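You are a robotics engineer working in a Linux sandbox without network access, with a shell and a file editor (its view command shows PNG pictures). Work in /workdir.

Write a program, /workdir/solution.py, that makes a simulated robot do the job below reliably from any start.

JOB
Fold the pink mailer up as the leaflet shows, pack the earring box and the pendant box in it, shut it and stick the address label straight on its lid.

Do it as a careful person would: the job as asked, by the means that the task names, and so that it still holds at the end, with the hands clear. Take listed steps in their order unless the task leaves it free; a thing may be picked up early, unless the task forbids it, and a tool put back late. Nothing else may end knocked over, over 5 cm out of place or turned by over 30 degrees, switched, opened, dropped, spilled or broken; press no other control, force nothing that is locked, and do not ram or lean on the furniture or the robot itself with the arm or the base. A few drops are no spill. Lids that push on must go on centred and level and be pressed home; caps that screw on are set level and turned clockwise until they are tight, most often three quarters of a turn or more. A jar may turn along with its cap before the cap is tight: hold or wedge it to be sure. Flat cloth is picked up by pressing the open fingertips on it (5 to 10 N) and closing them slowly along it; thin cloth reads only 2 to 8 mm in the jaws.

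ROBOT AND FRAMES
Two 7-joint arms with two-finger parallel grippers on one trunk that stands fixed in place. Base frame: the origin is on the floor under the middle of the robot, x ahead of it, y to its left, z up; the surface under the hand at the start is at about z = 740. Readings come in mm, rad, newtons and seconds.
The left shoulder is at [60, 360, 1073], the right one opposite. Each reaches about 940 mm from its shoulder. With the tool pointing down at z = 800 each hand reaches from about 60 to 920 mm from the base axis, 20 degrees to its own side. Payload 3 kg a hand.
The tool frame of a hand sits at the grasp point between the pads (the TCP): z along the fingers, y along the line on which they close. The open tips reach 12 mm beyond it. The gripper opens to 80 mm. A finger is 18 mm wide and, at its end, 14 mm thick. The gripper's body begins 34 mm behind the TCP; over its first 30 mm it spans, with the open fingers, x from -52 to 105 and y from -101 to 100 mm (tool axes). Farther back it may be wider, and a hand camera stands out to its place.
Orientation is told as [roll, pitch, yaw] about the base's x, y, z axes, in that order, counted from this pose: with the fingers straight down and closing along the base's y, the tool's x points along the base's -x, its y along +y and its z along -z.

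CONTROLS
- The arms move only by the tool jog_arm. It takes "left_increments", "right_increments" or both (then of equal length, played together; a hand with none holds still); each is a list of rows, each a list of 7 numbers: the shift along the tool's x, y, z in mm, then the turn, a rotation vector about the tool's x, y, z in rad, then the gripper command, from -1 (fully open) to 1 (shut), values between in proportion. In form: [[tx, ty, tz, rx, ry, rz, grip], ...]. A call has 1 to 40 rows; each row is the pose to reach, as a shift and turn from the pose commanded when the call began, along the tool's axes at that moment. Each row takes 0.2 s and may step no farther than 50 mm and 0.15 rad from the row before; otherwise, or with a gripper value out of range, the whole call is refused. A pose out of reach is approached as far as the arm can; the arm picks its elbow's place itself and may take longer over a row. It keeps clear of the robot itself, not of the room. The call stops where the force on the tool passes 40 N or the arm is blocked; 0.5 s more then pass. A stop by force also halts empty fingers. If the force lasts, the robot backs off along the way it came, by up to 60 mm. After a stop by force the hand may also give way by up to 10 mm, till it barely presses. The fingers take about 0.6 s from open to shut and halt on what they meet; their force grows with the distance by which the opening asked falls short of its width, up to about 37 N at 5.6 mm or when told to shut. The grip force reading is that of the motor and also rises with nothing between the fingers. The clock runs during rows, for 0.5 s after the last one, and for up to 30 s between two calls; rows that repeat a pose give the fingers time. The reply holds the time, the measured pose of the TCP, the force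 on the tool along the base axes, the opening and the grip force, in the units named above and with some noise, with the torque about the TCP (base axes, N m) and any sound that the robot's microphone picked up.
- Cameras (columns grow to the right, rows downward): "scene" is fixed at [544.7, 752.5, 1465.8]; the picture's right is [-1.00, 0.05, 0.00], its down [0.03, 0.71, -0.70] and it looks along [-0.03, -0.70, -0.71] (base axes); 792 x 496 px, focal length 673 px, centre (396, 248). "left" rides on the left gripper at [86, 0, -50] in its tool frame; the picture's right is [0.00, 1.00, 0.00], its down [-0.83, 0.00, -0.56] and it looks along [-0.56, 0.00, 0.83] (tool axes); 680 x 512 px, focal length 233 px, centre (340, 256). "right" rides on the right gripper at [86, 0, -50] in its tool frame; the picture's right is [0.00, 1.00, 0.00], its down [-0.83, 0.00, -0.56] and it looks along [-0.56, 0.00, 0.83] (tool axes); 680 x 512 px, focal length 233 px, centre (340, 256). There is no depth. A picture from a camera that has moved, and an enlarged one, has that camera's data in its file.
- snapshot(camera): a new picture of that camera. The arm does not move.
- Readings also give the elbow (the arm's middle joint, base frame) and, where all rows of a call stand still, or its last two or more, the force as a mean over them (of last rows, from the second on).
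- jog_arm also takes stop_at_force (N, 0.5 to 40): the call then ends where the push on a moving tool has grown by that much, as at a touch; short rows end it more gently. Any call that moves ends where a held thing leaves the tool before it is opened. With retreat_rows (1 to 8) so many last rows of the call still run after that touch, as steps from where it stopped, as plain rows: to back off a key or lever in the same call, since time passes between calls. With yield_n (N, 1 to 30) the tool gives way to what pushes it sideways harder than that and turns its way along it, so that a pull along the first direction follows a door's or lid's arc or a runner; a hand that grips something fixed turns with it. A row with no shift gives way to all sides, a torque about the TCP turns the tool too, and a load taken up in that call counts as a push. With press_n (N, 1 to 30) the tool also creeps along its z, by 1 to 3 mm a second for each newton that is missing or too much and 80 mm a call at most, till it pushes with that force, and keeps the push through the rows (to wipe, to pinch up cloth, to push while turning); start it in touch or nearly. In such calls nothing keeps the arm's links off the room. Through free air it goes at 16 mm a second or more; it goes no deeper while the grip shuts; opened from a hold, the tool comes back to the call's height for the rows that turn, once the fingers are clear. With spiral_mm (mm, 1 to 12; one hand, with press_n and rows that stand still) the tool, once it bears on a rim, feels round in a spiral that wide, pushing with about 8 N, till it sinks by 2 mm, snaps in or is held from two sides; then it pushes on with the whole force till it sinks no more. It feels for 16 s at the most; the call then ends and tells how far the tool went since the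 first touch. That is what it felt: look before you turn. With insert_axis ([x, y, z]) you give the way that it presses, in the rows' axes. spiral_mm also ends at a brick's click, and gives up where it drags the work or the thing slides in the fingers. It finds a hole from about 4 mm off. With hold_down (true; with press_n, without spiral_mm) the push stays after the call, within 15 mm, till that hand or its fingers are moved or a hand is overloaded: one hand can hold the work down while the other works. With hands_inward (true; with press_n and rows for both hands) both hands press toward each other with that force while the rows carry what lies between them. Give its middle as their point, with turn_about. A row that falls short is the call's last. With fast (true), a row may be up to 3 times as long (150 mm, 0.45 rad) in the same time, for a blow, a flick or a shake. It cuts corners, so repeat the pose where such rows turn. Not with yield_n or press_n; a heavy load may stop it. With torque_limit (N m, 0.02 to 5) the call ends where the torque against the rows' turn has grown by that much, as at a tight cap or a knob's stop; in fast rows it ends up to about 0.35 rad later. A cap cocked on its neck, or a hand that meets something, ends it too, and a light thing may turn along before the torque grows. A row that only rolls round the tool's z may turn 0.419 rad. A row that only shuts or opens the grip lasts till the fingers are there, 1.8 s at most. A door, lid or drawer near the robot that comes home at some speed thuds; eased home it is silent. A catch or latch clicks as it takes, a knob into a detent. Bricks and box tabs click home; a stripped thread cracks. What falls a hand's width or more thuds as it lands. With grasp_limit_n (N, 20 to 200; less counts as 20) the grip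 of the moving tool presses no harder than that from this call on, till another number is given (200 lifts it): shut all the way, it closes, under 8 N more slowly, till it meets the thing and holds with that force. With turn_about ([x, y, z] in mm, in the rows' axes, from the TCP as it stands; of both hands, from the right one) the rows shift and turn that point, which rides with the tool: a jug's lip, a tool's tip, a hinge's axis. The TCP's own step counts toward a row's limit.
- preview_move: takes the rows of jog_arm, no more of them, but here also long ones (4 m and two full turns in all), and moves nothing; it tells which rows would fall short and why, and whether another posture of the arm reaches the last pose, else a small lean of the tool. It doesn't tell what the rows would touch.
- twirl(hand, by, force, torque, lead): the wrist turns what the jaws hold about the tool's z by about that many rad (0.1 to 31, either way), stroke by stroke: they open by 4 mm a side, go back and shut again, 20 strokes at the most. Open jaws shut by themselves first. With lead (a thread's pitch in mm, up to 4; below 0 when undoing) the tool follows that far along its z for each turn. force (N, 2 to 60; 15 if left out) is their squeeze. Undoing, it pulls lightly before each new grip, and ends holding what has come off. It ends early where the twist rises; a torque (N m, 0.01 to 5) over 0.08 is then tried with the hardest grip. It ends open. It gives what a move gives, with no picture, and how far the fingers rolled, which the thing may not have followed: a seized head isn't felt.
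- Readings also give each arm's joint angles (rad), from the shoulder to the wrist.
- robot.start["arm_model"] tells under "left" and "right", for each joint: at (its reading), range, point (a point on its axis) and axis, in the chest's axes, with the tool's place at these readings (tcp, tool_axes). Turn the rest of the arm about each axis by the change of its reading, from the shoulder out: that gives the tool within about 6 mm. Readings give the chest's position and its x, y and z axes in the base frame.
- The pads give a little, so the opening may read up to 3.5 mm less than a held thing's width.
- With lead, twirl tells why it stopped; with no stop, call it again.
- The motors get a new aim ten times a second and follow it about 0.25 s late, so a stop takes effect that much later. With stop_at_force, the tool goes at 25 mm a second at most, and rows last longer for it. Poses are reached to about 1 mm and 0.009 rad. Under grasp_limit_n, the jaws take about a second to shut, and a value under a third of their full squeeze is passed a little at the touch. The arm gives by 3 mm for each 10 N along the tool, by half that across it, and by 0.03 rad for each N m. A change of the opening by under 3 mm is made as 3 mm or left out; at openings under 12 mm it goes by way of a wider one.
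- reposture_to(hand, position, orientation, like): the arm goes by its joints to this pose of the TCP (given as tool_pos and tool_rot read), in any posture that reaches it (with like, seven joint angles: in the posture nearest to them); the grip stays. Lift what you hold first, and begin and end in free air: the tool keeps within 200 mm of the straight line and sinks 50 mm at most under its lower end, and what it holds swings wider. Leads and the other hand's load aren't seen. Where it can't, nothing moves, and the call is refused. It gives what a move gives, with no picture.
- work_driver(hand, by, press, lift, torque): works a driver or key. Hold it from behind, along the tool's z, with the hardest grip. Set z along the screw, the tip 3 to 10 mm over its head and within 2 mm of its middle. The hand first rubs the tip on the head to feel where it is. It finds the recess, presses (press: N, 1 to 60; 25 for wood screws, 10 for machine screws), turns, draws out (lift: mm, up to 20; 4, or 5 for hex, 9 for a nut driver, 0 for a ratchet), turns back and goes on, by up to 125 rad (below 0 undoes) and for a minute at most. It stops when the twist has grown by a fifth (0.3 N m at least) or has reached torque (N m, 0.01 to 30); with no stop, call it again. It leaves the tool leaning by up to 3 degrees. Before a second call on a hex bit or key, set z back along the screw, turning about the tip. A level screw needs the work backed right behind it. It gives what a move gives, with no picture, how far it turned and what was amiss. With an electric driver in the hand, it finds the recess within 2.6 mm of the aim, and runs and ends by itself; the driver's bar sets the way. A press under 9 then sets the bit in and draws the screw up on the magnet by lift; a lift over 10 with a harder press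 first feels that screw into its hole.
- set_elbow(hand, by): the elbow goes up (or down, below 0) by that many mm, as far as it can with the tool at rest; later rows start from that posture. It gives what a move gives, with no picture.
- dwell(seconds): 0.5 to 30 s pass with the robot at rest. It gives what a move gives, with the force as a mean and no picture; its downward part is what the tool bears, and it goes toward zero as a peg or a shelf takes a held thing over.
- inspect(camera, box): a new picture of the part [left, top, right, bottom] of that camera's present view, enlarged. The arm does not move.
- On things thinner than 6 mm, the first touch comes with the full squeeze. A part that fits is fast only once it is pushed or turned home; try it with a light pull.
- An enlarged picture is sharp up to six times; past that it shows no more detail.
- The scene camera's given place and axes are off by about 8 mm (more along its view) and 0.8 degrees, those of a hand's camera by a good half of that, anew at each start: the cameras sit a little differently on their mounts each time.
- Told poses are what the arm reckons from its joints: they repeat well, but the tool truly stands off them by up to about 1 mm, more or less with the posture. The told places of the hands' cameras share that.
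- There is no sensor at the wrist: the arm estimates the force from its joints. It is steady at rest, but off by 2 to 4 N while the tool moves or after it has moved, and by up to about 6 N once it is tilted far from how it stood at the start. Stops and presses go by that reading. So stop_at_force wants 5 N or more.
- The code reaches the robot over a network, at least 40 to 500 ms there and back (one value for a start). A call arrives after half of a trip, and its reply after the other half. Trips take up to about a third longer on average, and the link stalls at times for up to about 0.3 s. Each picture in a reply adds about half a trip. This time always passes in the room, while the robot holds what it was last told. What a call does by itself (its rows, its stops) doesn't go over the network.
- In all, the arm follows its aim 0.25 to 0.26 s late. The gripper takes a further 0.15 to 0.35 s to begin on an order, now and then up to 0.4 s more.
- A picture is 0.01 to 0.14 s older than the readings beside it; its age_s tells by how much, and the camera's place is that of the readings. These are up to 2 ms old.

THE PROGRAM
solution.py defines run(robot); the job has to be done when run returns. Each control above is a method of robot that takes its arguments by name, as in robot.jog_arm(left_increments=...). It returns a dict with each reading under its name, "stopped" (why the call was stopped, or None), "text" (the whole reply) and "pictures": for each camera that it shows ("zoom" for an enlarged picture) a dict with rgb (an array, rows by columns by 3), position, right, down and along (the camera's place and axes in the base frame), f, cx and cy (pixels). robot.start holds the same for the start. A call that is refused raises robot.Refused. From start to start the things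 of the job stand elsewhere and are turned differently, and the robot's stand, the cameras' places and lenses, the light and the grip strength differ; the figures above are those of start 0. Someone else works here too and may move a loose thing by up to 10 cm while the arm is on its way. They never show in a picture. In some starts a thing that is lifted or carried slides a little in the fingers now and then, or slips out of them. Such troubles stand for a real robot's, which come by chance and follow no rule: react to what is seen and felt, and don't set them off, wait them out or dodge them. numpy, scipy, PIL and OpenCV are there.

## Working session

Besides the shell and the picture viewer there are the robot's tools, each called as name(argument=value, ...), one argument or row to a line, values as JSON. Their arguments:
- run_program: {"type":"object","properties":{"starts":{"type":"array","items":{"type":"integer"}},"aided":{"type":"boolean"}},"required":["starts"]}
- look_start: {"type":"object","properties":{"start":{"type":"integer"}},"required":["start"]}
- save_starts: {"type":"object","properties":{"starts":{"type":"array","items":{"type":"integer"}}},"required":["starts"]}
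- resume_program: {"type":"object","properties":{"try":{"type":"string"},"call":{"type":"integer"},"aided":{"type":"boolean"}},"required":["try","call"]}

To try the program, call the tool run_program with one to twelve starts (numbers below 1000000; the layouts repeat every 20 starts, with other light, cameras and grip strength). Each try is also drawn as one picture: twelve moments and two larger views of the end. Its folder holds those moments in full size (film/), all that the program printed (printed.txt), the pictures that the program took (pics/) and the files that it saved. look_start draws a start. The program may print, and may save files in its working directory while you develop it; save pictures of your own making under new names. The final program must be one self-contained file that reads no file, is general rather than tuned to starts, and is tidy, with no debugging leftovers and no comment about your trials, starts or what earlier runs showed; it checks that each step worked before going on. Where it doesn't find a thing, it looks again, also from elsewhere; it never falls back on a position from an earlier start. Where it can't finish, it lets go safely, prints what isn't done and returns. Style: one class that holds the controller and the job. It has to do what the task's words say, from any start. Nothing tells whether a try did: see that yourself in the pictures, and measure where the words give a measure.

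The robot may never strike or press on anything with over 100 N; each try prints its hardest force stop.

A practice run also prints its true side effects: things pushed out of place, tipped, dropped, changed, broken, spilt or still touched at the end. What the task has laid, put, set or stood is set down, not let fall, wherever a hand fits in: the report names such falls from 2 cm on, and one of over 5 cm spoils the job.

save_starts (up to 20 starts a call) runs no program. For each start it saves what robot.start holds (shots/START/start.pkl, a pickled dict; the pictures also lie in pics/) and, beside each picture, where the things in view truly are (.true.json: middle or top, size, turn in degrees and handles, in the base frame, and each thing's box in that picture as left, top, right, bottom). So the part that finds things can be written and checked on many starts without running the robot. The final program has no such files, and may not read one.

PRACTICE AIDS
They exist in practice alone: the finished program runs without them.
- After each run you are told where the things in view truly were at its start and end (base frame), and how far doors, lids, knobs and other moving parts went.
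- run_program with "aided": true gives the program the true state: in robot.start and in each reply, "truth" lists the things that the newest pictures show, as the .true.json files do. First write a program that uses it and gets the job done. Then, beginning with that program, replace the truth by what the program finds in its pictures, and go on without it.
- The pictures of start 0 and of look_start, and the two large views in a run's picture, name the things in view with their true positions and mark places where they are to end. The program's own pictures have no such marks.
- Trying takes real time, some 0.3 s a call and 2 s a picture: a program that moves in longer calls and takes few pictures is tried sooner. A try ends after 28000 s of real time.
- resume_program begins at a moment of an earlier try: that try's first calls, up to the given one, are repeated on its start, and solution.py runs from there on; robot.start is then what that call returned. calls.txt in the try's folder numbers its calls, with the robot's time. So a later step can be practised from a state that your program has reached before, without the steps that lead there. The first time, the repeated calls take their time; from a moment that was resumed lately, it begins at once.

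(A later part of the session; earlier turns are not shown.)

```bash
cd /workdir; cat src/c_poses.py; cat src/dev.py; cat /tmp/x.py; cat /tmp/ed.py; cat lv
```

```text
# ---------------------------------------------------------------- hand poses on the mailer

CORNER = vec(83, 1.5)           # an outer wall's hinge, as (distance from the middle, height)


def sink(axes):
    """How far a tilted fingertip reaches below its middle."""
    return 8.5 * abs(axes[2, 0])


def finger_face(hinge, outward, camera, lean, gap=0):
    """Poses that put a shut finger's back, or an open hand's outer pad, so far out from a hinge and up."""
    tilt = turn(np.cross(outward, Z), lean)
    middle = hinge + tilt @ outward * (-gap / 2 if gap else 13)
    return lambda out, up: (middle + outward * out + Z * up, tilt @ tool(-Z, camera), gap)


def flap_arc(reach, bite, angle):
    """Where a finger's face carries a flap at this angle, the edge lying bite above the fingertip."""
    point = reach * heading(angle) - (0, bite) if angle < 90 else (reach - bite) * heading(angle)
    return point + 1.5 * heading(angle - 90) + (0, 1.5)


def ear_axes(side, end, wall, ear):
    """The foot of an ear's hinge, the way up the hinge and the way along the ear; end is -1 at the front."""
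    up, inward = vec(0, end * cos(wall), sin(wall)), vec(0, -end * sin(wall), cos(wall))
    return vec(side * 80, end * 54.4, 1.5), up, side * X * cos(ear) + inward * sin(ear)


def front_ear_pinch(side, wall, ear, out=0):
    foot, up, along = ear_axes(side, -1, wall, ear)
    return foot + up * (39 + out) + along * 40, tool(-up, along)


EAR_TIP, EAR_TOP = (9, 39, 50), (39, 35, 38)    # grips on a back ear: way up its hinge, way along it, slant


def back_ear_pinch(grip, wall, ear, out=0):
    """The pinch that cranks the back wall up by its right ear; above the crease it bears down to anchor that."""
    height, reach, slant = grip
    foot, up, along = ear_axes(1, 1, wall, ear)
    away = up * cos(slant) + along * sin(slant)
    bear = np.clip((wall + np.degrees(np.arctan2(reach + 5, height + 5)) - 70) / 4, 0, 2)
    return foot + up * height + along * reach + away * out - bear * Z, tool(-away, along)


def back_ear_push(ear, out=0):
    """The open hand's inner finger against the right ear of the standing back wall."""
    foot, up, along = ear_axes(1, 1, 90, ear)
    axes, normal = turn(X, 20) @ DOWN, vec(sin(ear), cos(ear), 0)
    clear = 1.5 + out + 9 * abs(axes[:, 0] @ normal) + 7 * abs(axes[:, 1] @ normal)
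    return foot + up * 38 + along * 40 + normal * clear + 47 * X, axes, 80


ROLL = [(0, 28, 70), (20, 35, 70), (45, 45, 70), (70, 55, 70), (90, 65, 70),
        (90, 90, 70), (90, 110, 60), (90, 130, 45), (90, 150, 30)]      # outer wall, curl, opening


def roll_pose(side, wall, curl, gap, v, pitch, out=0):
    """The inner pad carries the inner wall's edge, with the outer wall and the curl at these angles."""
    joint = CORNER + 61 * heading(wall) + 6.7 * heading(wall + curl / 2)
    angle, axes = wall + curl, turn(X, pitch) @ DOWN
    if angle < 90:
        pad = joint + 59.5 * heading(angle) + (14, -12)
    elif angle < 180:
        pad = joint + 47.5 * heading(angle) + (14, 0)
    else:
        pad = joint + 33.5 * heading(angle)
    s, z = pad + 1.5 * heading(angle - 90) + (gap / 2 + out, sink(axes) * (angle > 90))
    return vec(side * s, v, z), axes, gap


def roll_path(side, keys, v, pitch):
    """Roll poses through keys of (outer wall, curl, opening)."""
    poses = []
    for first, last in zip(keys, keys[1:]):
        wall, curl, gap = np.abs(vec(*last) - first)
        count = int(np.ceil(max(2 * wall + curl, gap) / 7))
        poses += [roll_pose(side, *key, v, pitch) for key in np.linspace(first, last, count + 1)[1:]]
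    return poses


def wall_push(side, wall, height, gap, lean, out=0):
    """The outer pad on an outer wall, so far up from its hinge, with the hand leaning outward."""
    pad = CORNER + height * heading(wall)
    if wall < 90 - lean:
        pad += 8 * heading(wall) - 8 * heading(90 - lean)
    s, z = pad + 1.5 * heading(wall - 90) - heading(-lean) * gap / 2 + (out, 0)
    return vec(side * s, -10, z), turn(Y, side * lean) @ turn(X, 6) @ DOWN, gap


def flap_push(hinge, flat, angle, reach, axes):
    """Shut fingertips on the outside of a flap of the upright lid, which folds toward the front."""
    along, normal = flat * cos(angle) - Y * sin(angle), flat * sin(angle) + Y * cos(angle)
    clear = 1.5 + 9 * abs(axes[:, 0] @ normal) + 14 * abs(axes[:, 1] @ normal)
    return hinge + along * reach + normal * clear, axes, 0


def wing_push(side, angle):
    tilt, swing = np.interp(angle, [0, 90, 160], [55, 47, 26]), np.interp(angle, [0, 160], [-15, 25])
    away = vec(side * cos(swing) * cos(tilt), -sin(swing) * cos(tilt), sin(tilt))
    return flap_push(vec(side * 73, 55, 122), side * X, angle, 36, tool(-away, -Z))


def tuck_push(angle):
    reach = np.interp(angle, [90, 130], [36, 44])
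    return flap_push(vec(35, 55, 168), Z, angle, reach, turn(Y, 8) @ tool(-Z, X))


def lid_corner_pinch(out=0):
    away = vec(-sin(55), 0, cos(55))
    return vec(-60, 55, 146) + away * out, tool(-away, -X)


def upright(angle):
    """The way that tips from straight up toward the front by an angle."""
    return vec(0, -sin(angle), cos(angle))


def tuck_pinch(angle, out=0):
    return vec(20, 55, 168) + upright(angle) * (36 + out), tool(-upright(angle), X)


def lid_straddle(lid, tuck, lean, on_lid=False):
    """The open hand over the lid's front crease: the front finger on the tuck flap, or the rear one on the lid."""
    gap, reach = 44, 36
    crease, across = vec(0, 54.6, 63) + 105 * upright(lid), upright(lean + 90)
    if on_lid:
        tip = crease - reach * upright(lid) + 1.5 * upright(lid - 90) + across * gap / 2
    else:
        beyond = 14 * (lid + tuck - lean < 90)
        tip = (crease + 1.5 * upright(lid + tuck - 90) + (reach + beyond) * upright(lid + tuck)
               - across * (gap / 2 + beyond))
    return tip, tool(-upright(lean), X), gap


LABEL_TILT = turn(X, -40)       # the label's axes in the pinch, its held end up and to the front
LABEL_AWAY = LABEL_TILT @ vec(-sin(50), -cos(50), 0)
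LABEL_AXES = tool(-LABEL_AWAY, LABEL_TILT @ vec(cos(50), -sin(50), 0))
LABEL_HOLD = vec(8, 27, 0)      # the label's middle from the fingertips, in the label's axes


def label_pinch(tip, slip):
    """The pose that has a label that slipped in the pinch where a well held one would be with this fingertip."""
    back = LABEL_TILT @ turn(Z, -slip["yaw"])
    return (tip + LABEL_TILT @ LABEL_HOLD - back @ (LABEL_HOLD + vec(slip["x"], slip["y"], 0)),
            back @ LABEL_TILT.T @ LABEL_AXES)




# ================= dev wrapper (not part of the final program)
import pickle, sys, traceback, inspect as _insp
np.set_printoptions(suppress=True,precision=1,linewidth=250)
_LOG=open('log.txt','w')
def _p(*a): _LOG.write(' '.join(map(str,a))+'\n'); _LOG.flush()
_print=print
def print(*a): _p('PRINT',*a); _print(*a)
_ab=lambda k:''.join(w[0] for w in k.split())
_RG=[[-2.86,2.86],[-1.73,1.73],[-2.86,2.86],[0.1,3.04],[-2.86,2.86],[-0.576,3.12],[-3.65,2.08]]
class _Robot:
    def __init__(s,r): s.r=r; s.n=0; s.start=r.start; s.Refused=r.Refused; s.th={}; s.pic=None; s.fresh={}
    def __getattr__(s,k):
        def f(**kw):
            o=getattr(s.r,k)(**kw); s.n+=1
            if o.get('stopped'): _p(' STOP',s.n,k,o['stopped'],'|',','.join(f'{f.function}:{f.lineno}' for f in _insp.stack(0)[3:7]))
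            for l in o['text'].split('\n'):
                if 'heard' in l: _p(' HEARD',s.n,k,l)
            t=o.get('truth') or []
            if isinstance(t,dict): t=t['things']
            if k in('snapshot','inspect'): s.fresh={x['name']:x for x in t}; s.pic=list(o['pictures'].values())[0]
            s.th.update({x['name']:x for x in t})
            return o
        return f
class Dev(Job):
    KEEP=('aim','gap','mounts','backgrounds','mailer','doubt','clicks','origin','axes')
    def steps(s):
        S=Job.steps(s); return S[FIRST:LAST]
    def recover(s,c):
        _p('RECOVER',s.robot.n)
        for k in('left','right','scene'): s.robot.snapshot(camera=k)
        Job.recover(s,c)
    def attempt(s,name,step,arguments):
        i=[x[0] for x in Job.steps(s)].index(name)
        s.states[i]=(s.robot.n,pickle.dumps({k:v for k,v in s.__dict__.items() if k not in('robot','reading','states','track','seen','stage')}).hex()); pickle.dump(s.states,open('states.pkl','wb'))
        s.stage=i; _p(f'=== {i} {name} #{s.robot.n} t={s.reading["time_s"]:.0f}')
        ok=Job.attempt(s,name,step,arguments); pickle.dump(s.track,open('track.pkl','wb'))
        if ok and i+1==LAST:
            s.states[i+1]=(s.robot.n,pickle.dumps({k:v for k,v in s.__dict__.items() if k not in('robot','reading','states','track','seen','stage')}).hex()); pickle.dump(s.states,open('states.pkl','wb'))
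        if not ok:
            for c in('left','right','scene'): s.robot.snapshot(camera=c)
        return ok
    def line(s): return ','.join(f'{f.function}:{f.lineno}' for f in _insp.stack(0)[2:] if f.function not in('go','shift','grip','rise','follow','measure','look','view','find'))  .split(',attempt')[0].split(',run:')[0]
    def follow(s,hand,poses,step=30,**kw):
        a=s.aim[hand]; fr=(s.origin,s.axes)
        try: return Job.follow(s,hand,poses,step,**kw)
        finally:
            o=s.reading; g=LEFT if hand==RIGHT else RIGHT; f=lambda k:(vec(*o[k+'_force'])@s.axes).round().astype(int)
            s.track.append((s.stage,hand,a,[(s.origin+s.axes@p[0],None if p[1] is None else s.axes@p[1],*p[2:]) for p in poses],s.gap[hand],s.aim[g],s.gap[g],o[hand+'_joint angles'],fr))
            m=[min(q-a,c-q) for q,(a,c) in zip(o[hand+'_joint angles'],_RG)]
            _p(f" m#{s.robot.n} {s.line()} {hand[0]}{s.tip(hand)} e{s.give(hand)} a{np.degrees(Rotation.from_matrix(s.aim[hand][1].T@s.measured(hand)[1]).magnitude()):.1f} F{f(hand)} g{o[hand+'_finger_gap']:.1f} oF{f(g)} q{np.argmin(m)+1}:{min(m):.2f}",o['stopped'] or '',*[l for l in o['text'].split('\n') if 'heard' in l or 'short' in l])
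    def view(s,hand):
        v=Job.view(s,hand); v['n']=s.robot.n
        s.seen[s.robot.n]=dict(view={k:x for k,x in v.items() if k not in('log','free')},hands={h:(s.measured(h),s.reading[h+'_finger_gap']) for h in s.aim},truth=s.robot.fresh,mailer=dict(s.mailer),where=s.line())
        s.seen[s.robot.n]['jpg']=cv2.imencode('.png',s.robot.pic['rgb'])[1]
        pickle.dump(s.seen.pop(s.robot.n),open(f'view{s.robot.n:04d}.pkl','wb'))
        return v
    def measure(s,views,expected,*a,**k):
        st,d,sh=r=Job.measure(s,views,expected,*a,**k); T=s.robot.fresh; t=T.get('pink mailer')
        pickle.dump((expected,r),open(f'fit{s.robot.n:04d}.pkl','wb'))
        tr=lambda k:('%.0f'%T['pink mailer '+k]['now'] if 'pink mailer '+k in T else '?')
        _p(f" L#{s.robot.n} {s.line()} {views[-1]['camera'][0]} sh{sh:.2f} ({st['x']:.1f},{st['y']:.1f},{st['yaw']:.1f})±{max(d['x'],d['y']):.1f}",(f"err{vec(st['x'],st['y'],st['yaw'])-(*t['centre'][:2],t['yaw'])} tilt{t['tilt']}" if t else ''),
           *[f"{_ab(k)}{'*' if k in expected else ''}={st[k]:.0f}±{d.get(k,0):.0f}/{tr(k)}" for k in MAILER['panels'] if k in st and (k in expected or tr(k)!='?' and abs(st[k]-float(tr(k)))>3)])
        return r
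    def label_slip(s):
        r=Job.label_slip(s); _p(' SLIP',s.robot.n,{k:round(float(v),1) for k,v in r.items()}); return r
    def find(s,hand,thing,guess,reach,**k):
        st=Job.find(s,hand,thing,guess,reach,**k); t=s.robot.fresh.get(thing['name'].replace('label','address label'))
        _p(f" F#{s.robot.n} {s.line()} {thing['name']}",st and vec(st['x'],st['y'],st['yaw'],st['z']-740,st.get('base',0)),'err',st and t and vec(st['x'],st['y'],st['yaw'])-(*t['centre'][:2],t['yaw']))
        return st
def run(robot):
    r=_Robot(robot); j=Dev(r); j.states={}; j.track=[]; j.seen={}; j.stage=FIRST
    if RESUME: r.n=RESUME[0]; j.__dict__.update(pickle.loads(bytes.fromhex(RESUME[1])))
    try: exp(j) if 'exp' in globals() else j.run()
    except Exception: _p(traceback.format_exc())
    _p('mounts',j.mounts,'t=%.0f'%j.reading['time_s'])
def pv(s,hand,poses,gap=None):
    tip,axes=s.aim[hand]; rows=[]
    for t,a,*g in poses:
        t=s.origin+s.axes@t; a=axes if a is None else s.axes@a
        rows.append(np.r_[(t-TIP*a[:,2]-tip)@axes+TIP*Z,Rotation.from_matrix(axes.T@a).as_rotvec(),1-(g[0] if g else s.gap[hand])/40].tolist())
    return s.robot.preview_move(**{hand+'_increments':rows})['text']
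def probe(s,hand,tag=''):
    s.robot.snapshot(camera=hand); _p('PROBE',tag,*[f"{_ab(k[12:])}={v['now']:.0f}" for k,v in sorted(s.robot.fresh.items()) if 'now' in v and abs(v['now'])>1])

def mark(s,key):
    s.states[key]=(s.robot.n,pickle.dumps({k:v for k,v in s.__dict__.items() if k not in('robot','reading','states','track','seen','stage')}).hex()); pickle.dump(s.states,open('states.pkl','wb'))
def pr(s,tag='',side=1,cam=None):
    T={}
    for c in cam or (HAND[side],):
        s.robot.snapshot(camera=c); T.update(s.robot.fresh)
    t=T.get('pink mailer'); g=lambda k:('%.0f'%T['pink mailer '+k]['now'] if 'pink mailer '+k in T else '?'); h=HAND[side]
    _p('PROBE',tag,'o/t/i',*[g(part(side,k)) for k in WALL_PARTS],t and ('tilt',t['tilt'],'off',s.local(dict(zip('xyz',t['centre']))).round(1).tolist(),float(round(t['yaw']-s.mailer['yaw'],1))),'ff',s.reading[h+'_finger_force'])

def pl(s,tag='',cam=LEFT):
    s.robot.snapshot(camera=cam); T=s.robot.fresh; t=T.get('pink mailer'); g=lambda k:('%.0f'%T['pink mailer '+k]['now'] if 'pink mailer '+k in T else '?')
    _p('PROBE',tag,'bw/lid/tuck',g('back wall'),g('lid'),g('tuck flap'),'wings',g('left lid wing'),g('right lid wing'),t and ('tilt',t['tilt'],'off',s.local(dict(zip('xyz',t['centre']))).round(1).tolist(),float(round(t['yaw']-s.mailer['yaw'],1))),'F',(vec(*s.reading['right_force'])@s.axes).round(),'ff',s.reading['right_finger_force'])
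def exp(self):
    self.go(LEFT, (-230, -10, 200), turn(Y, -20) @ tool(-Z, -X), gap=80)
    self.go(RIGHT, (0, 0, 260), tool(-Z, X))
    self.look(LEFT, {"tuck flap": 58})
    lid, tuck = max(0, self.angle("lid")), self.angle("tuck flap")
    lean, tucked = min(lid, 35), min(lid + 6, 56)
    tip, axes, gap = lid_straddle(lid, tuck - 15, lean)
    self.follow(RIGHT, [(tip + 40 * upright(lean), axes, gap), (tip, axes)], step=20); pl(self,'start')
    keys=[(np.interp(a, [60, 80], [lid, tucked]), a, lean) for a in span(tuck - 12, 90, 3.3)]+[(tucked, *key) for key in np.linspace((90, lean), (115, tucked - 33), 10)[1:]]+[(a, 115, a - 33) for a in span(tucked + 2, 68, 2)]
    for k in range(0,len(keys),5):
        self.follow(RIGHT,[lid_straddle(*key) for key in keys[k:k+5]]); pl(self,np.round(keys[k:k+5][-1]))
def sub(f,a,b):
    s=open(f).read(); assert s.count(a)==1,(f,a,s.count(a)); open(f,'w').write(s.replace(a,b))
def between(f,a,b,new):
    s=open(f).read(); assert s.count(a)==1,(a,s.count(a)); i=s.index(a); j=s.index(b,i); open(f,'w').write(s[:i]+new+s[j:])
A,B,C,D='src/a_head.py','src/b_vision.py','src/c_poses.py','src/d_job.py'
#!/bin/bash
# ./lv RUN_START [pattern] [width] : stage, look and trouble lines (or lines matching the pattern)
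r=${1%_*}; s=${1#*_}; f=$(printf "/workdir/runs/%03d_start%s/log.txt" $((10#$r)) $s)
if [ -z "$2" ]; then grep -vE '^ m#|^PRINT Not done' $f; grep -E '^ m#.*(heard|short|stop|force)' $f | sed 's/hand out of reach, approached as far as the arm can//'; else grep -E "$2" $f; fi | sed -e 's/  */ /g' -e 's/\[ /[/g' | cut -c1-${3:-220}
```

```bash
cd /workdir; cat src/a_head.py; cat src/b_vision.py
```

```text
"""Fold the pink mailer, pack the two jewellery boxes, shut it and stick the label on.

Work is planned in the frame of the thing at hand: u to its right, v to its back and z up from
the table, in mm and degrees.  A pose is (fingertip, tool axes) or (fingertip, tool axes, opening).
Things are found by fitting their outlines to the hand cameras' pictures.
"""
import re
from contextlib import suppress
from functools import partial

import cv2
import numpy as np
from scipy.spatial.transform import Rotation

LEFT, RIGHT = "left", "right"
HAND = {-1: LEFT, 1: RIGHT}
X, Y, Z = np.eye(3)
TABLE = 740.0
TIP = 12.0                      # the fingertips' reach beyond the TCP
FACING = -90.0                  # yaw of a thing whose front faces the robot
FLAT_TOOL = np.diag([-1.0, 1.0, -1.0])
POSTURE = np.array([-0.1, -0.31, 0.17, 2.56, 0.07, 0.89, 0.0])     # joint angles of a parked arm
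LOWEST_YAW = {LEFT: -262.0, RIGHT: -88.0}   # each wrist reaches one full turn from here


class Trouble(Exception):
    """A step did not go as planned."""


class Stopped(Trouble):
    """A hand met more force than the arm allows."""


# ---------------------------------------------------------------- geometry

def vec(*values):
    return np.array(values, float)


def sin(degrees):
    return np.sin(np.radians(degrees))


def cos(degrees):
    return np.cos(np.radians(degrees))


def heading(degrees):
    return vec(cos(degrees), sin(degrees))


def turn(axis, degrees):
    return Rotation.from_rotvec(vec(*axis) * np.radians(degrees)).as_matrix()


def span(first, last, step):
    """Even steps from first to last, both included."""
    return np.linspace(first, last, int(np.ceil(abs(last - first) / step)) + 1)


def tool(fingers, camera):
    """Tool axes from the way the fingers point and the side that the camera is on."""
    z = vec(*fingers) / np.linalg.norm(fingers)
    x = vec(*camera) - z * (z @ camera)
    x /= np.linalg.norm(x)
    return np.c_[x, np.cross(z, x), z]


DOWN = tool(-Z, -Y)             # fingers down, closing along u, camera to the front


def split(hand, axes):
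    """Tool axes as a tilt and a yaw within the wrist's range, for blending orientations."""
    normal = np.cross(-Z, axes[:, 2])
    size = np.linalg.norm(normal)
    tilt = normal * np.arctan2(size, -axes[2, 2]) / max(size, 1e-9)
    level = Rotation.from_rotvec(-tilt).as_matrix() @ axes @ FLAT_TOOL
    lowest = np.radians(LOWEST_YAW[hand])
    return np.r_[tilt, (np.arctan2(level[1, 0], level[0, 0]) - lowest) % (2 * np.pi) + lowest]


def join(parts):
    return (Rotation.from_rotvec(parts[:3]) * Rotation.from_rotvec(Z * parts[3])).as_matrix() @ FLAT_TOOL


def between(hand, start, end, step):
    """Poses from one to another in rows of at most step mm; long rows turn faster, too."""
    before, after, way = split(hand, start[1]), split(hand, end[1]), end[0] - start[0]
    swing = 0.1 if step < 40 else 0.14
    count = int(np.ceil(max(1, np.linalg.norm(way) / step - 1e-6, np.linalg.norm(after - before) / swing)))
    return [(start[0] + way * share, join(before + (after - before) * share), end[2])
            for share in np.arange(1, count + 1) / count]


# ---------------------------------------------------------------- shapes
# A shape is a tree of flat panels, name -> (parent, point on the hinge, hinge axis, outline).
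# Its state holds x, y, z and yaw, and an angle for each panel; that of the base is the whole thing's pitch.

def rectangle(u0, u1, v0, v1):
    return [(u0, v0), (u1, v0), (u1, v1), (u0, v1)]


def shape(name, colour, thickness, panels):
    """Adds each panel's sides, which of them are bare cut edges, and points along them."""
    sides, rims = {}, {}
    for key, (*_, outline) in panels.items():
        hinges = [(point, axis) for other, (parent, point, axis, _) in panels.items()
                  if parent and key in (other, parent)]
        corners = np.c_[outline, np.zeros(len(outline))]
        sides[key], rim = [], []
        for a, b in zip(corners, np.roll(corners, -1, 0)):
            cut = bool(hinges) and all(np.abs(np.cross([a - point, b - point], axis)).max() > 1
                                       for point, axis in hinges)
            length = np.linalg.norm(b - a)
            count = max(1, int(length / 4))
            sides[key].append(cut)
            rim += [np.r_[a + (b - a) * (k + 0.5) / count, (b - a) / length, cut] for k in range(count)]
        rims[key] = np.array(rim)
    return dict(name=name, colour=colour, half=thickness / 2, panels=panels, cuts=sides, rims=rims)


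def slab(name, colour, width, length, thickness):
    outline = rectangle(-width / 2, width / 2, -length / 2, length / 2)
    return dict(shape(name, colour, thickness, {"base": (None, 0 * Y, X, outline)}), width=width)


def part(side, name):
    return f"{HAND[side]} {name}"


def mailer_panels():
    ear = [(80, 58), (130, 58), (130, 97.3), (105, 111.5), (80, 113.3)]
    wing = [(73, 117), (79, 118), (93, 125), (105.5, 135.5), (124.5, 161), (124.5, 195.5), (73, 213.5)]
    tuck = [(68, 221), (68, 253), (66, 261), (61, 268.5), (54, 273.3), (46, 275)]
    panels = {
        "base": (None, 54.4 * Y, X, rectangle(-83, 83, -54.4, 54.4)),
        "front wall": ("base", -54.4 * Y, -X, rectangle(-80, 80, -115.5, -54.4)),
        "back wall": ("base", 54.4 * Y, X, rectangle(-80, 80, 54.4, 116)),
        "lid": ("back wall", 116 * Y, X, rectangle(-73, 73, 116, 220.5)),
        "tuck flap": ("lid", 221 * Y, X, tuck + [(-u, v) for u, v in tuck[::-1]]),
    }
    for side in HAND:
        for name, parent, hinge, outline in (
                ("front ear", "front wall", 80, [(u, -v) for u, v in ear]),
                ("back ear", "back wall", 80, ear),
                ("lid wing", "lid", 73, wing),
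                ("outer wall", "base", 83, rectangle(83, 144, -55.7, 55.7)),
                ("wall top", part(side, "outer wall"), 144, rectangle(144, 150.7, -51.5, 51.5)),
                ("inner wall", part(side, "wall top"), 150.7,
                 [(150.7, -51.5), (210.8, -48.5), (210.8, 48.5), (150.7, 51.5)])):
            panels[part(side, name)] = (parent, side * hinge * X, -side * Y, [(side * u, v) for u, v in outline])
    return panels


MAILER = shape("mailer", "pink", 3, mailer_panels())
WALL_PARTS = ("outer wall", "wall top", "inner wall")
HINGE_RANGES = {"base": (-45, 1), "left front ear": (-30, 125), "right front ear": (-30, 125)}
EARRING_BOX = slab("earring box", "teal", 48, 62, 12)       # the coloured lids only
PENDANT_BOX = slab("pendant box", "purple", 44, 85, 12)
LABEL = slab("label", "white", 61, 81, 0)                   # blur widens it against the dark feeder
LOOSE_LABEL = slab("label", "pale", 60, 80, 0)              # against the mailer or the table
FEEDER_TOP = shape("feeder", "not slate", 0, {"base": (None, 0 * Y, X, rectangle(-60, 60, -14, 100))})
LABEL_PLACE = 21.0              # how far right of the lid's middle the leaflet shows the label
BOX_LID_HEIGHT = 12.0           # the middle of a jewellery box's lid over its underside
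BOARD_HEIGHT, FEEDER_HEIGHT, LID_HEIGHT = 11.0, 75.0, 64.5


def middle(state):
    return vec(state["x"], state["y"], state["z"])


def placed(thing, state):
    """Axes and origin of every panel, in the base frame."""
    frames = {}
    for key, (parent, point, axis, _) in thing["panels"].items():
        axes, origin = frames[parent] if parent else (turn(Z, state["yaw"]), middle(state))
        fold = turn(axis, state.get(key, 0))
        frames[key] = axes @ fold, origin + axes @ (point - fold @ point)
    return frames


def solids(thing, state):
    """The corners of every panel, in the base frame."""
    return [np.array([(u, v, z) for u, v in thing["panels"][key][3] for z in (-thing["half"], thing["half"])])
            @ axes.T + origin for key, (axes, origin) in placed(thing, state).items()]


def hand_solids(tip, axes, gap):
    """Points on the parts of a hand, a little enlarged: fingers, body, wrist and last the camera's bracket."""
    g = gap / 2
    boxes = [(-11, 11, g - 2, g + 17, -2, 22), (-12, 12, g - 2, g + 29, 20, 46),
             (-11, 11, -g - 17, 2 - g, -2, 22), (-12, 12, -g - 29, 2 - g, 20, 46),
             (-23, 23, -103, 103, 44, 125), (-52, 52, -52, 52, 120, 320), (-54, 116, -20, 20, 54, 112)]
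    grids = [np.mgrid[x0:x1:5j, y0:y1:5j, -d0:-d1:5j] for x0, x1, y0, y1, d0, d1 in boxes]
    return [grid.reshape(3, -1).T @ axes.T + tip for grid in grids]


# ---------------------------------------------------------------- vision

# colour -> (weights of log red, green and blue; least step at an edge; level over the background)
COLOURS = {"pink": ((1, -1.5, 0.5), 0.14, 0.16), "purple": ((1, -1.5, 0.5), 0.25, 0.58),
           "teal": ((-1, 1.5, -0.5), 0.25, 0.3), "white": ((0.33, 0.33, 0.33), 0.3, -0.4),
           "pale": ((-1, 1, 0), 0.08, 0.05), "not slate": ((3.3, -1.15, -1.15), 0.5, -1.3)}


def channel(view, colour):
    return view["log"] @ np.float32(COLOURS[colour][0])


def mount(view, error):
    """Correct a view's camera by a shift (mm) and a turn (degrees) in its own axes."""
    position, axes = view["told"]
    view["position"], view["axes"] = position + axes @ error[:3], axes @ turn(error[3:], 1)


def seen_in(view, origin, axes):
    """A view with its camera told in another frame."""
    return dict(view, position=(view["position"] - origin) @ axes, axes=axes.T @ view["axes"])


def project(view, points):
    local = (points - view["position"]) @ view["axes"]
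    return view["centre"] + view["f"] * local[..., :2] / np.maximum(local[..., 2:], 5)


def sample(picture, pixels):
    """Values between pixels; zero beyond the picture."""
    pixels = np.float32(np.clip(pixels, -9, 9999))
    return cv2.remap(picture, pixels[..., 0], pixels[..., 1], cv2.INTER_LINEAR)


def fill(size, polygons, values=None):
    """Paint convex polygons in turn."""
    mask = np.zeros(size, np.uint8)
    for polygon, value in zip(polygons, values or [1] * len(polygons)):
        if len(polygon):
            cv2.fillConvexPoly(mask, cv2.convexHull(np.int32(np.round(polygon * 16))), value, cv2.LINE_8, 4)
    return np.float32(mask)


def draw(view, bodies, values=None):
    """The silhouette of convex bodies in a view."""
    ahead = [body[(body - view["position"]) @ view["axes"][:, 2] > 12] for body in bodies]
    return fill(view["log"].shape[:2], [project(view, body) for body in ahead], values)


def render(view, thing, state):
    """Where a view should show the thing's colour: its panels from far to near, less their cut edges."""
    bodies, values = [], []
    panels = sorted(zip(solids(thing, state), thing["cuts"].values()),
                    key=lambda p: 2 * p[0][:, 2].mean() - np.linalg.norm(p[0].mean(0) - view["position"]))
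    for solid, cuts in panels:
        near = int((view["position"] - solid[0]) @ (solid[1] - solid[0]) > 0)
        bodies += [np.roll(solid, -2 * k, 0)[:4] for k in range(len(cuts))] + [solid[near::2]]
        values += [int(not cut) for cut in cuts] + [1]
    return draw(view, bodies, values)


def evidence(view, colour):
    """+1 where a view shows the colour, -1 where it shows something else, 0 where it is blind."""
    level = view["background"] @ COLOURS[colour][0] + COLOURS[colour][2]
    return np.float32(np.clip((channel(view, colour) - level) * 10, -1, 1) * view["free"])


def contour(view, thing, state):
    """Points of the thing's rims at which its colour ends in a view: panels, places, outward normals."""
    mask, found = render(view, thing, state), []
    for key, (axes, origin) in placed(thing, state).items():
        rims = thing["rims"][key]
        points = rims[:, :3] @ axes.T + origin
        pixels = project(view, points)
        along = project(view, points + rims[:, 3:6] @ axes.T) - pixels
        normals = along[:, ::-1] * (1, -1) / (np.linalg.norm(along, axis=1, keepdims=True) + 1e-9)
        face = thing["half"] * axes[:, 2] * np.sign((view["position"] - origin) @ axes[:, 2])
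        for outward in (normals, -normals):
            farther = ((project(view, points + face) - pixels) * outward).sum(1) > 0
            rim = points + face * np.where(farther | (rims[:, 6] > 0), 1, -1)[:, None]
            across = project(view, rim)[:, None] + outward[:, None] * vec(-3, -1.5, 1.5, 3)[:, None]
            inside = sample(mask, across) > 0.5
            keep = inside[:, :2].all(1) & ~inside[:, 2:].any(1) & (sample(view["free"], across).min(1) > 0.9)
            found += [(key, p, n) for p, n in zip(rim[keep], outward[keep])]
    return found


def edge_offsets(picture, pixels, normals, reach, least_step):
    """How far along each normal the picture falls off, to a fraction of a pixel, and whether it does."""
    steps = np.arange(-reach - 3, reach + 3.1, 0.5)
    line = pixels[:, None] + normals[:, None] * steps[:, None]
    beside = (normals[:, ::-1] * (1, -1))[:, None]
    profile = np.mean([sample(picture, line + beside * k) for k in (-1, 0, 1)], 0)
    fall = cv2.filter2D(profile, -1, np.r_[np.ones(6), 0, -np.ones(6)][None])[:, 6:-6]
    steps = steps[6:-6]
    best = (fall * np.exp(-(steps / reach) ** 2 / 2)).argmax(1)
    window = np.take_along_axis(profile, best[:, None] + np.arange(13), 1)
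    high, low = window[:, :3].mean(1), window[:, -3:].mean(1)
    share = np.clip((window[:, 1:-1] - low[:, None]) / np.maximum(high - low, 0.01)[:, None], -0.2, 1.2)
    return steps[best] + share.sum(1) / 2 - 2.75, (high - low > least_step) & (best > 0) & (best < len(steps) - 1)


def motion(thing, state, key, panels, points):
    """How points on the given panels move for one mm or degree of a state variable."""
    if key in ("x", "y", "z"):
        return np.eye(3)["xyz".index(key)]
    if key == "yaw":
        return np.radians(np.cross(Z, points - middle(state)))
    axes, origin = placed(thing, state)[key]
    carried = {key}
    for name, (parent, *_) in thing["panels"].items():
        if parent in carried:
            carried.add(name)
    _, point, axis, _ = thing["panels"][key]
    moves = np.array([panel in carried for panel in panels])
    return np.radians(np.cross(axes @ axis, points - origin - axes @ point)) * moves[:, None]


def fit(views, thing, guess, slack, mounts=None, reaches=(16, 10, 6, 4, 3, 3)):
    """Fit a thing's silhouette to the views, varying the state variables in slack by about that much.

    With mounts, the cameras' mounting errors are fitted too.  Returns the state, the uncertainty of
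    each variable and the share of the silhouette that the worst view bears out.
    """
    keys, cameras = list(slack), list(mounts or ())
    spread = np.r_[[slack[key] for key in keys], [5, 5, 5, 0.6, 0.6, 0.6] * len(cameras)]
    pictures = [channel(view, thing["colour"]) for view in views]
    state, change = dict(guess), np.zeros(len(spread))
    for reach in reaches:
        slopes, misses, owners = [], [], []
        for number, (view, picture) in enumerate(zip(views, pictures)):
            rim = contour(view, thing, state)
            if len(rim) < 12:
                return guess, slack, 0.0
            panels, points, normals = (np.array(column) for column in zip(*rim))
            offsets, seen = edge_offsets(picture, project(view, points), normals, reach, COLOURS[thing["colour"]][1])
            local = (points - view["position"]) @ view["axes"]
            pull = np.c_[normals, -(normals * local[:, :2]).sum(1) / local[:, 2]] * view["f"] / local[:, 2:]
            columns = [(motion(thing, state, key, panels, points) * (pull @ view["axes"].T)).sum(1) for key in keys]
            columns += [np.c_[-pull, np.radians(np.cross(pull, local))] * (view["camera"] == camera)
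                        for camera in cameras]
            slopes.append(np.column_stack(columns))
            misses.append(np.where(seen, offsets, 1e3))
            owners += [number] * len(rim)
        slopes, misses, step = np.vstack(slopes), np.concatenate(misses), np.zeros(len(spread))
        for power in (1, 1, 2, 2):
            weights = (1 + ((misses - slopes @ step) / max(0.6, reach / 6)) ** 2) ** -power * (misses < 1e3)
            normal = slopes.T @ (slopes * weights[:, None]) + np.diag(spread ** -2.0)
            step = np.linalg.solve(normal, slopes.T @ (weights * misses) - change / spread ** 2)
        change += step
        state.update({key: guess.get(key, 0) + delta for key, delta in zip(keys, change)})
        for camera, error in zip(cameras, change[len(keys):].reshape(-1, 6)):
            mounts[camera] = error.copy()
            for view in views:
                if view["camera"] == camera:
                    mount(view, error)
    borne_out = np.bincount(owners, np.abs(misses - slopes @ step) < 1.5) / np.bincount(owners)
    return state, dict(zip(keys, np.sqrt(np.diag(np.linalg.inv(normal))))), borne_out.min()


def best_fit(*fits):
    return max(fits, key=lambda found: found[2])


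def scan(views, thing, state, key, angles):
    """The hinge angle at which the silhouette agrees best with the views; ties go to the expected one."""
    pictures = [evidence(view, thing["colour"]) for view in views]

    def score(angle):
        agreement = sum((render(view, thing, {**state, key: angle}) * picture).sum()
                        for view, picture in zip(views, pictures))
        return agreement - 2 * abs(angle - state[key])
    return max([state[key], *angles], key=score)


def search(view, thing, guess, reach, turns, surround=None):
    """The best place for a thing within reach of a guess, from a top view of what the camera sees."""
    cell, size = 3.0, 110 if thing is MAILER else 45
    eye, level = view["position"], guess["z"] + thing["half"]
    count = size + int(reach / cell)
    grid = np.stack(np.meshgrid(*[np.arange(-count, count + 1) * cell] * 2, [level]), -1)[:, :, 0]
    ground = sample(evidence(view, (surround or thing)["colour"]), project(view, grid + (guess["x"], guess["y"], 0)))

    def shadow(body, state):
        cast = [eye + (points - eye) * (level - eye[2]) / np.minimum(points[:, 2:] - eye[2], -20)
                for points in solids(body, state)]
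        return fill((2 * size + 1,) * 2, [(points[:, :2] - (state["x"], state["y"])) / cell + size for points in cast])

    best = -np.inf, guess
    for yaw in guess["yaw"] + turns:
        state = dict(guess, yaw=yaw)
        inside = shadow(thing, state)
        around = (shadow(surround, state) if surround else cv2.dilate(inside, np.ones((9, 9)))) * (1 - inside)
        scores = cv2.matchTemplate(ground, inside / inside.sum() - around / around.sum(), cv2.TM_CCORR)
        _, score, _, (column, row) = cv2.minMaxLoc(scores)
        if score > best[0]:
            best = score, dict(state, x=guess["x"] + (column + size - count) * cell,
                               y=guess["y"] + (row + size - count) * cell)
    return best[1]


def locate(view, thing, guess, reach, **slack):
    """A jewellery box or the label at a guess, else within reach of it; None if it is not there."""
    slack = dict(x=15, y=15, yaw=15, **slack)
    state, _, share = fit([view], thing, guess, slack)
    if share < 0.75:
        turns = np.arange(-180, 180, 5) if thing is LABEL else np.arange(-90, 90, 5)
        guess = search(view, thing, guess, reach, turns, FEEDER_TOP if thing is LABEL else None)
        state, _, share = best_fit((state, _, share), fit([view], thing, guess, slack))
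    return state if share > 0.45 else None


def table_edge(views):
    """The x at which the darker floor gives way to the table."""
    grid = np.stack(np.meshgrid(range(250, 450), range(-450, 450, 4), [TABLE]), -1)[:, :, 0]
    rise = 0
    for view in views:
        pixels = project(view, grid)
        light, seen = sample(view["log"], pixels).mean(2), sample(view["free"], pixels) > 0.9
        rise += (np.clip(light[:, 4:] - light[:, :-4], -0.3, 0.3) * seen[:, 4:] * seen[:, :-4]).sum(0)
    return 252.0 + rise.argmax()
```

```bash
cd /workdir; for s in 2010 2011 2012 2013 2014 2015 2016 2017 2018 2019; do echo "-- $s"; ./lv 96_$s '^ L#.*(check_flaps|shut_lid|fold_left_wing)' 250; done; cat runs/097_start2011/log.txt | grep PROBE
```

```text
-- 2010
 L#434 check_flaps:1273,fold_tuck_and_wing:1295 r sh0.85 (519.4,35.5,-90.6)±0.3 err[-0.6 0.5 -0.6] tilt0 tf*=56±1/57 rlw*=92±1/92 rwt=98±3/89
 L#438 fold_left_wing:1301 l sh0.96 (520.7,34.6,-90.4)±0.3 err[0.7 -0.4 -0.4] tilt0 tf*=57±1/57 low=86±2/90 rwt=98±3/89
 L#456 check_flaps:1273,fold_left_wing:1312 r sh0.89 (528.7,35.0,-90.5)±0.3 err[7.7 0. -0.5] tilt0 fw=86±0/90 tf*=52±1/55 llw*=93±1/93 rwt=98±3/89
 L#460 shut_lid:1333 l sh0.96 (521.8,34.4,-90.3)±0.3 err[0.8 -0.6 -0.3] tilt0 tf*=54±1/55 rwt=99±3/89
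 L#477 shut_lid:1342 l sh0.86 (519.2,33.6,-90.2)±0.3 err[0.2 -0.4 -0.2] tilt0 l*=90±0/92 tf=93±3/88
-- 2011
 L#392 check_flaps:1273,fold_tuck_and_wing:1295 r sh0.93 (522.2,34.4,-90.2)±0.3 err[1.2 0.4 -0.2] tilt0 tf*=53±0/54 rlw*=90±1/91 rwt=95±2/90
 L#396 fold_left_wing:1301 l sh0.93 (521.2,33.4,-90.2)±0.3 err[0.2 -0.6 -0.2] tilt0 tf*=52±11/54 rwt=96±3/90
 L#414 check_flaps:1273,fold_left_wing:1312 r sh0.93 (521.1,33.6,-90.1)±0.3 err[0.1 -0.4 -0.1] tilt0 tf*=50±1/51 llw*=95±1/94 rwt=95±2/90
 L#418 shut_lid:1333 l sh0.90 (520.6,33.7,-90.1)±0.4 err[-0.4 -0.3 -0.1] tilt0 l=5±1/-1 tf*=46±11/51 rwt=96±3/90
 L#435 shut_lid:1342 l sh0.76 (553.2,32.9,-88.4)±0.3 err[2.2 -0.1 1.6] tilt0 bw=88±0/91 l*=58±1/53 tf=100±1/44
 L#455 recover:647,recover:1457,require:872,shut_lid:1343 r sh0.78 (552.3,33.6,-90.3)±0.2 err[1.3 0.6 -0.3] tilt0 l*=52±0/53 tf=103±1/44 rwt=95±2/90
 L#455 recover:647,recover:1457,require:872,shut_lid:1343 r sh0.87 (552.3,33.6,-90.3)±0.2 err[1.3 0.6 -0.3] tilt0 l*=52±0/53 tf=103±1/44 rwt=95±2/90
 L#478 shut_lid:1333 l sh0.95 (551.3,33.3,-90.1)±0.3 err[0.3 0.3 -0.1] tilt0 fw=96±1/91 tf*=44±1/44 rwt=95±3/90
 L#494 shut_lid:1342 l sh0.76 (591.3,32.5,-90.0)±0.3 err[0.3 -0.5 -0. ] tilt0 fw=97±1/91 l*=53±1/54 tf=99±1/54 rwt=95±3/90
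 L#513 recover:647,recover:1457,require:872,shut_lid:1343 r sh0.91 (592.2,33.5,-90.0)±0.2 err[1.2 0.5 -0. ] tilt0 l*=52±0/54 tf=98±3/54 rwt=95±2/90
 L#513 recover:647,recover:1457,require:872,shut_lid:1343 r sh0.92 (592.2,33.5,-90.0)±0.2 err[1.2 0.5 -0. ] tilt0 l*=52±0/54 tf=97±3/54 rwt=95±2/90
 L#536 shut_lid:1333 l sh0.86 (590.2,33.4,-90.6)±0.3 err[-0.8 0.4 -0.6] tilt0 fw=98±1/91 tf*=54±1/54 llw=91±3/94 rwt=95±3/90
 L#552 shut_lid:1342 l sh0.41 (643.2,30.3,-90.4)±0.9 err[13.2 -0.7 0.6] tilt0 l*=61±1/54 tf=92±1/54 rwt=95±3/90
 L#555 shut_lid:1342 l sh0.74 (630.5,30.9,-90.6)±0.2 err[0.5 -0.1 0.4] tilt0 fw=97±2/91 l*=52±0/54 tf=92±3/54 rwt=95±3/90
 L#574 recover:647,recover:1457,require:872,shut_lid:1343 r sh0.91 (631.9,31.2,-90.6)±0.3 err[1.9 0.2 0.4] tilt0 fw=96±2/91 l*=52±0/54 tf=92±3/54 rwt=94±2/90
 L#574 recover:647,recover:1457,require:872,shut_lid:1343 r sh0.91 (631.9,31.0,-90.6)±0.3 err[1.9 0. 0.4] tilt0 fw=96±2/91 l*=52±0/54 tf=92±3/54 rwt=94±2/90
 L#597 shut_lid:1333 l sh0.88 (629.8,30.8,-91.0)±0.3 err[-0.2 -0.2 -0. ] tilt0 fw=97±1/91 tf*=53±1/54 llw=91±3/94 lwt=92±2/88 liw=95±2/92 rwt=94±3/90
 L#613 shut_lid:1342 l sh0.77 (668.9,26.3,-90.4)±0.3 err[-0.1 -0.7 0.6] tilt0 fw=97±2/91 l*=53±1/54 tf=99±1/54 lwt=93±2/88 liw=96±2/92 rwt=94±3/90
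 L#632 recover:647,recover:1457,require:872,shut_lid:1343 r sh0.92 (670.1,27.5,-90.6)±0.2 err[1.1 0.5 0.4] tilt0 fw=98±2/91 l*=52±0/54 tf=99±3/54 lwt=92±2/88 rwt=94±2/90
 L#632 recover:647,recover:1457,require:872,shut_lid:1343 r sh0.92 (670.1,27.5,-90.6)±0.2 err[1.1 0.5 0.4] tilt0 fw=98±2/91 l*=52±0/54 tf=99±3/54 lwt=92±2/88 rwt=94±2/90
-- 2012
 L#460 check_flaps:1273,fold_tuck_and_wing:1295 r sh0.89 (522.1,31.1,-89.9)±0.4 err[0.1 0.1 0.1] tilt0 l=4±1/0 tf*=55±1/58 rlw*=91±1/90
 L#464 fold_left_wing:1301 l sh0.98 (521.7,30.3,-90.1)±0.3 err[-0.3 -0.7 -0.1] tilt0 tf*=59±1/58 low=87±2/90
 L#482 check_flaps:1273,fold_left_wing:1312 r sh0.84 (530.8,29.9,-89.9)±0.3 err[9.8 -1.1 0.1] tilt0 tf*=53±1/58 llw*=94±1/94
 L#486 shut_lid:1333 l sh0.96 (521.3,29.7,-90.0)±0.3 err[0.3 -1.3 0. ] tilt0 tf*=58±1/58 low=85±2/90
 L#503 shut_lid:1342 l sh0.82 (521.1,28.0,-89.6)±0.3 err[0.1 -2. 0.4] tilt0 l*=89±0/92 tf=93±3/88
-- 2013
 L#388 check_flaps:1273,fold_tuck_and_wing:1295 r sh0.92 (521.6,32.4,-90.5)±0.3 err[0.6 -0.6 -0.5] tilt0 tf*=56±1/57 lwt=91±3/88 rlw*=92±1/92
 L#392 fold_left_wing:1301 l sh0.98 (521.2,32.6,-90.5)±0.3 err[0.2 -0.4 -0.5] tilt0 tf*=58±1/57 low=87±2/90 lwt=91±3/88 rwt=93±3/90
 L#410 check_flaps:1273,fold_left_wing:1312 r sh0.93 (523.1,32.5,-90.6)±0.3 err[0.1 -0.5 0.4] tilt0 tf*=56±1/56 llw*=95±1/94
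 L#414 shut_lid:1333 l sh0.95 (523.0,32.6,-90.6)±0.3 err[0. -0.4 0.4] tilt0 tf*=51±12/56 low=86±2/90
 L#431 shut_lid:1342 l sh0.90 (523.8,32.4,-90.5)±0.3 err[-0.2 -0.6 -0.5] tilt0 l*=89±0/92 tf=92±3/88
-- 2014
 L#444 check_flaps:1273,fold_tuck_and_wing:1295 r sh0.89 (517.2,33.1,-91.4)±0.3 err[0.2 0.1 -0.4] tilt0 tf*=58±1/59 lwt=91±3/87 rlw*=92±1/92 rwt=92±3/88
 L#448 fold_left_wing:1301 l sh0.96 (517.1,31.3,-91.4)±0.3 err[0.1 -1.7 -0.4] tilt0 tf*=61±1/59 lwt=91±3/87 rwt=92±3/88
 L#466 check_flaps:1273,fold_left_wing:1312 r sh0.89 (517.3,35.0,-89.7)±0.2 err[0.3 1. 0.3] tilt0 tf*=60±1/59 llw*=97±1/96 lwt=90±3/87 rwt=91±2/88
 L#470 shut_lid:1333 l sh0.97 (517.9,33.3,-89.6)±0.3 err[0.9 -0.7 0.4] tilt0 tf*=59±1/59 lwt=90±3/87 rwt=91±3/88
 L#487 shut_lid:1342 l sh0.87 (519.9,34.1,-89.3)±0.3 err[-0.1 -0.9 -0.3] tilt0 l*=88±0/92 tf=92±3/88 llw=92±3/96 lwt=90±3/87
-- 2015
 L#387 check_flaps:1273,fold_tuck_and_wing:1295 r sh0.92 (519.5,34.2,-90.8)±0.3 err[1.5 0.2 0.2] tilt0 tf*=55±1/56 lwt=90±3/87 rlw*=91±1/90 rwt=97±3/90
 L#391 fold_left_wing:1301 l sh0.93 (519.6,33.0,-90.5)±0.3 err[1.6 -1. 0.5] tilt0 tf*=55±1/56 lwt=90±3/87 rwt=97±3/90
 L#409 check_flaps:1273,fold_left_wing:1312 r sh0.94 (520.8,34.8,-89.7)±0.3 err[0.8 0.8 0.3] tilt0 tf*=53±1/54 llw*=97±1/96 lwt=90±2/87 rwt=98±2/90
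 L#413 shut_lid:1333 l sh0.90 (521.4,33.6,-89.3)±0.3 err[1.4 -0.4 0.7] tilt0 tf*=49±12/54 lwt=90±3/87 rwt=98±3/90
 L#430 shut_lid:1342 l sh0.84 (519.4,32.5,-89.1)±0.3 err[0.4 -1.5 -0.1] tilt0 l*=89±0/92 tf=93±3/88 llw=92±3/96 lwt=90±3/87
-- 2016
 L#379 check_flaps:1273,fold_tuck_and_wing:1295 r sh0.89 (519.2,34.7,-90.5)±0.3 err[0.2 1.7 -0.5] tilt0 l=3±1/0 tf*=56±1/58 lwt=94±2/87 rlw*=90±1/91 rwt=97±3/88
 L#383 fold_left_wing:1301 l sh0.96 (519.5,33.5,-90.4)±0.3 err[0.5 0.5 -0.4] tilt0 tf*=58±1/58 lwt=95±2/87 rwt=97±3/88
 L#401 check_flaps:1273,fold_left_wing:1312 r sh0.90 (519.7,34.2,-90.2)±0.3 err[-0.3 0.2 -0.2] tilt0 tf*=56±1/56 llw*=94±1/93 lwt=94±3/87 rwt=97±3/88
 L#405 shut_lid:1333 l sh0.96 (519.8,34.0,-90.4)±0.3 err[-0.2 0. -0.4] tilt0 tf*=56±1/56 low=87±2/90 lwt=94±2/87 rlw=95±2/91 rwt=97±3/88
 L#422 shut_lid:1342 l sh0.89 (520.9,35.4,-90.1)±0.2 err[-0.1 0.4 -0.1] tilt0 l*=90±0/92 tf=92±3/88 lwt=95±2/87
-- 2017
 L#400 check_flaps:1273,fold_tuck_and_wing:1295 r sh0.91 (521.1,33.1,-90.9)±0.3 err[0.1 0.1 0.1] tilt0 l=4±1/0 tf*=53±1/55 lwt=93±3/88 rlw*=90±1/90 rwt=92±3/88
 L#404 fold_left_wing:1301 l sh0.94 (521.4,30.6,-90.7)±0.3 err[0.4 -2.4 0.3] tilt0 tf*=55±1/55 lwt=94±2/88 rwt=92±3/88
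 L#422 check_flaps:1273,fold_left_wing:1312 r sh0.92 (520.1,31.7,-90.7)±0.3 err[0.1 -1.3 0.3] tilt0 tf*=51±1/53 llw*=95±1/94 lwt=93±3/88 rwt=91±3/88
 L#426 shut_lid:1333 l sh0.94 (520.7,29.9,-90.6)±0.3 err[0.7 -3.1 0.4] tilt0 tf*=51±11/53 low=85±2/90 lwt=94±2/88 rwt=91±3/88
 L#443 shut_lid:1342 l sh0.84 (521.0,29.5,-90.4)±0.3 err[0. -3.5 -0.4] tilt0 l*=89±0/92 tf=93±3/88 lwt=94±2/88
-- 2018
 L#389 check_flaps:1273,fold_tuck_and_wing:1295 r sh0.91 (518.9,34.1,-91.5)±0.3 err[0.9 0.1 -0.5] tilt0 l=4±1/0 tf*=55±1/58 rlw*=91±1/92 rwt=91±3/88
 L#393 fold_left_wing:1301 l sh0.98 (519.0,32.0,-91.6)±0.3 err[1. -2. -0.6] tilt0 tf*=58±1/58 low=87±2/90 rwt=91±3/88
 L#412 check_flaps:1273,fold_left_wing:1312 r sh0.91 (520.8,33.9,-91.1)±0.3 err[0.8 -1.1 -0.1] tilt0 tf*=55±1/55 llw*=97±1/95
 L#416 shut_lid:1333 l sh0.97 (521.2,32.4,-91.2)±0.3 err[1.2 -2.6 -0.2] tilt0 tf*=55±1/55 low=85±2/90 rlw=95±2/91 rwt=91±3/88
 L#433 shut_lid:1342 l sh0.88 (517.9,32.4,-91.0)±0.3 err[0.9 -1.6 0. ] tilt0 l*=89±0/92 tf=92±3/88
-- 2019
 L#387 check_flaps:1273,fold_tuck_and_wing:1295 r sh0.87 (520.8,30.8,-89.9)±0.3 err[0.8 0.8 0.1] tilt0 l=5±1/0 tf*=56±0/58 rlw*=90±1/91
 L#391 fold_left_wing:1301 l sh0.94 (520.2,30.1,-90.0)±0.3 err[0.2 0.1 0. ] tilt0 l=3±1/0 tf*=57±1/58 rwt=92±3/89
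 L#409 check_flaps:1273,fold_left_wing:1312 r sh0.89 (521.4,29.3,-89.8)±0.3 err[0.4 -0.7 0.2] tilt0 tf*=53±1/55 llw*=94±1/93
 L#413 shut_lid:1333 l sh0.95 (521.4,30.3,-89.8)±0.3 err[0.4 0.3 0.2] tilt0 tf*=55±1/55 rlw=94±2/91
 L#430 shut_lid:1342 l sh0.97 (520.3,29.6,-89.7)±0.2 err[0.3 0.6 0.3] tilt0 l*=89±0/92 tf=93±3/88
PROBE start bw/lid/tuck 90 -1 51 wings 94 91 ('tilt', 0, 'off', [-0.6, 1.2, 1.0], 0.7) F [ 0. -0. -1.] ff 0.0
PROBE [ 4. 46.  4.] bw/lid/tuck 90 -1 54 wings 94 91 ('tilt', 0, 'off', [0.4, 1.3, 1.0], 0.7) F [ 0.  0. -2.] ff 0.0
PROBE [ 5. 61.  4.] bw/lid/tuck 90 1 67 wings 94 90 ('tilt', 0, 'off', [0.4, 2.3, 1.0], 0.7) F [ 0.  1. -1.] ff 0.3
PROBE [ 9. 77.  4.] bw/lid/tuck 90 6 80 wings 94 90 ('tilt', 0, 'off', [0.4, 2.3, 1.0], 0.7) F [-0.  1.  1.] ff 0.4
PROBE [10. 93.  1.] bw/lid/tuck 90 6 87 wings 94 90 ('tilt', 0, 'off', [0.4, 2.3, 2.0], 0.7) F [ 4. -1. 14.] ff 0.0
PROBE [ 10. 107. -14.] bw/lid/tuck ? 65 54 wings 94 90 ('tilt', 37, 'off', [-0.7, 14.2, 33.0], 0.7) F [ 1. -1.  3.] ff 0.1
PROBE [ 14. 115. -19.] bw/lid/tuck 90 40 54 wings 94 90 ('tilt', 0, 'off', [1.1, 30.3, 1.0], 0.7) F [ 1.  0. -1.] ff 0.3
PROBE [ 24. 115.  -9.] bw/lid/tuck 90 46 54 wings 94 90 ('tilt', 0, 'off', [1.1, 31.3, 1.0], 0.7) F [ 1.  1. -1.] ff 0.2
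PROBE [ 34. 115.   1.] bw/lid/tuck ? 52 55 wings 94 90 ('tilt', 0, 'off', [1.1, 32.3, 1.0], 0.7) F [ 0.  0. -1.] ff 0.1
PROBE [ 44. 115.  11.] bw/lid/tuck ? 58 56 wings 94 90 ('tilt', 0, 'off', [0.1, 33.3, 1.0], 0.7) F [ 1.  1. -1.] ff 0.1
PROBE [ 54. 115.  21.] bw/lid/tuck ? 64 58 wings 94 90 ('tilt', 0, 'off', [1.0, 34.3, 1.0], 0.7) F [ 1.  0. -1.] ff 0.0
PROBE [ 64. 115.  31.] bw/lid/tuck ? 70 58 wings 94 90 ('tilt', 0, 'off', [1.0, 35.3, 1.0], 0.7) F [1. 1. 0.] ff 0.6
PROBE [ 68. 115.  35.] bw/lid/tuck ? 73 58 wings 94 90 ('tilt', 0, 'off', [0.0, 35.3, 1.0], -0.3) F [ 1.  1. -0.] ff 0.1
```

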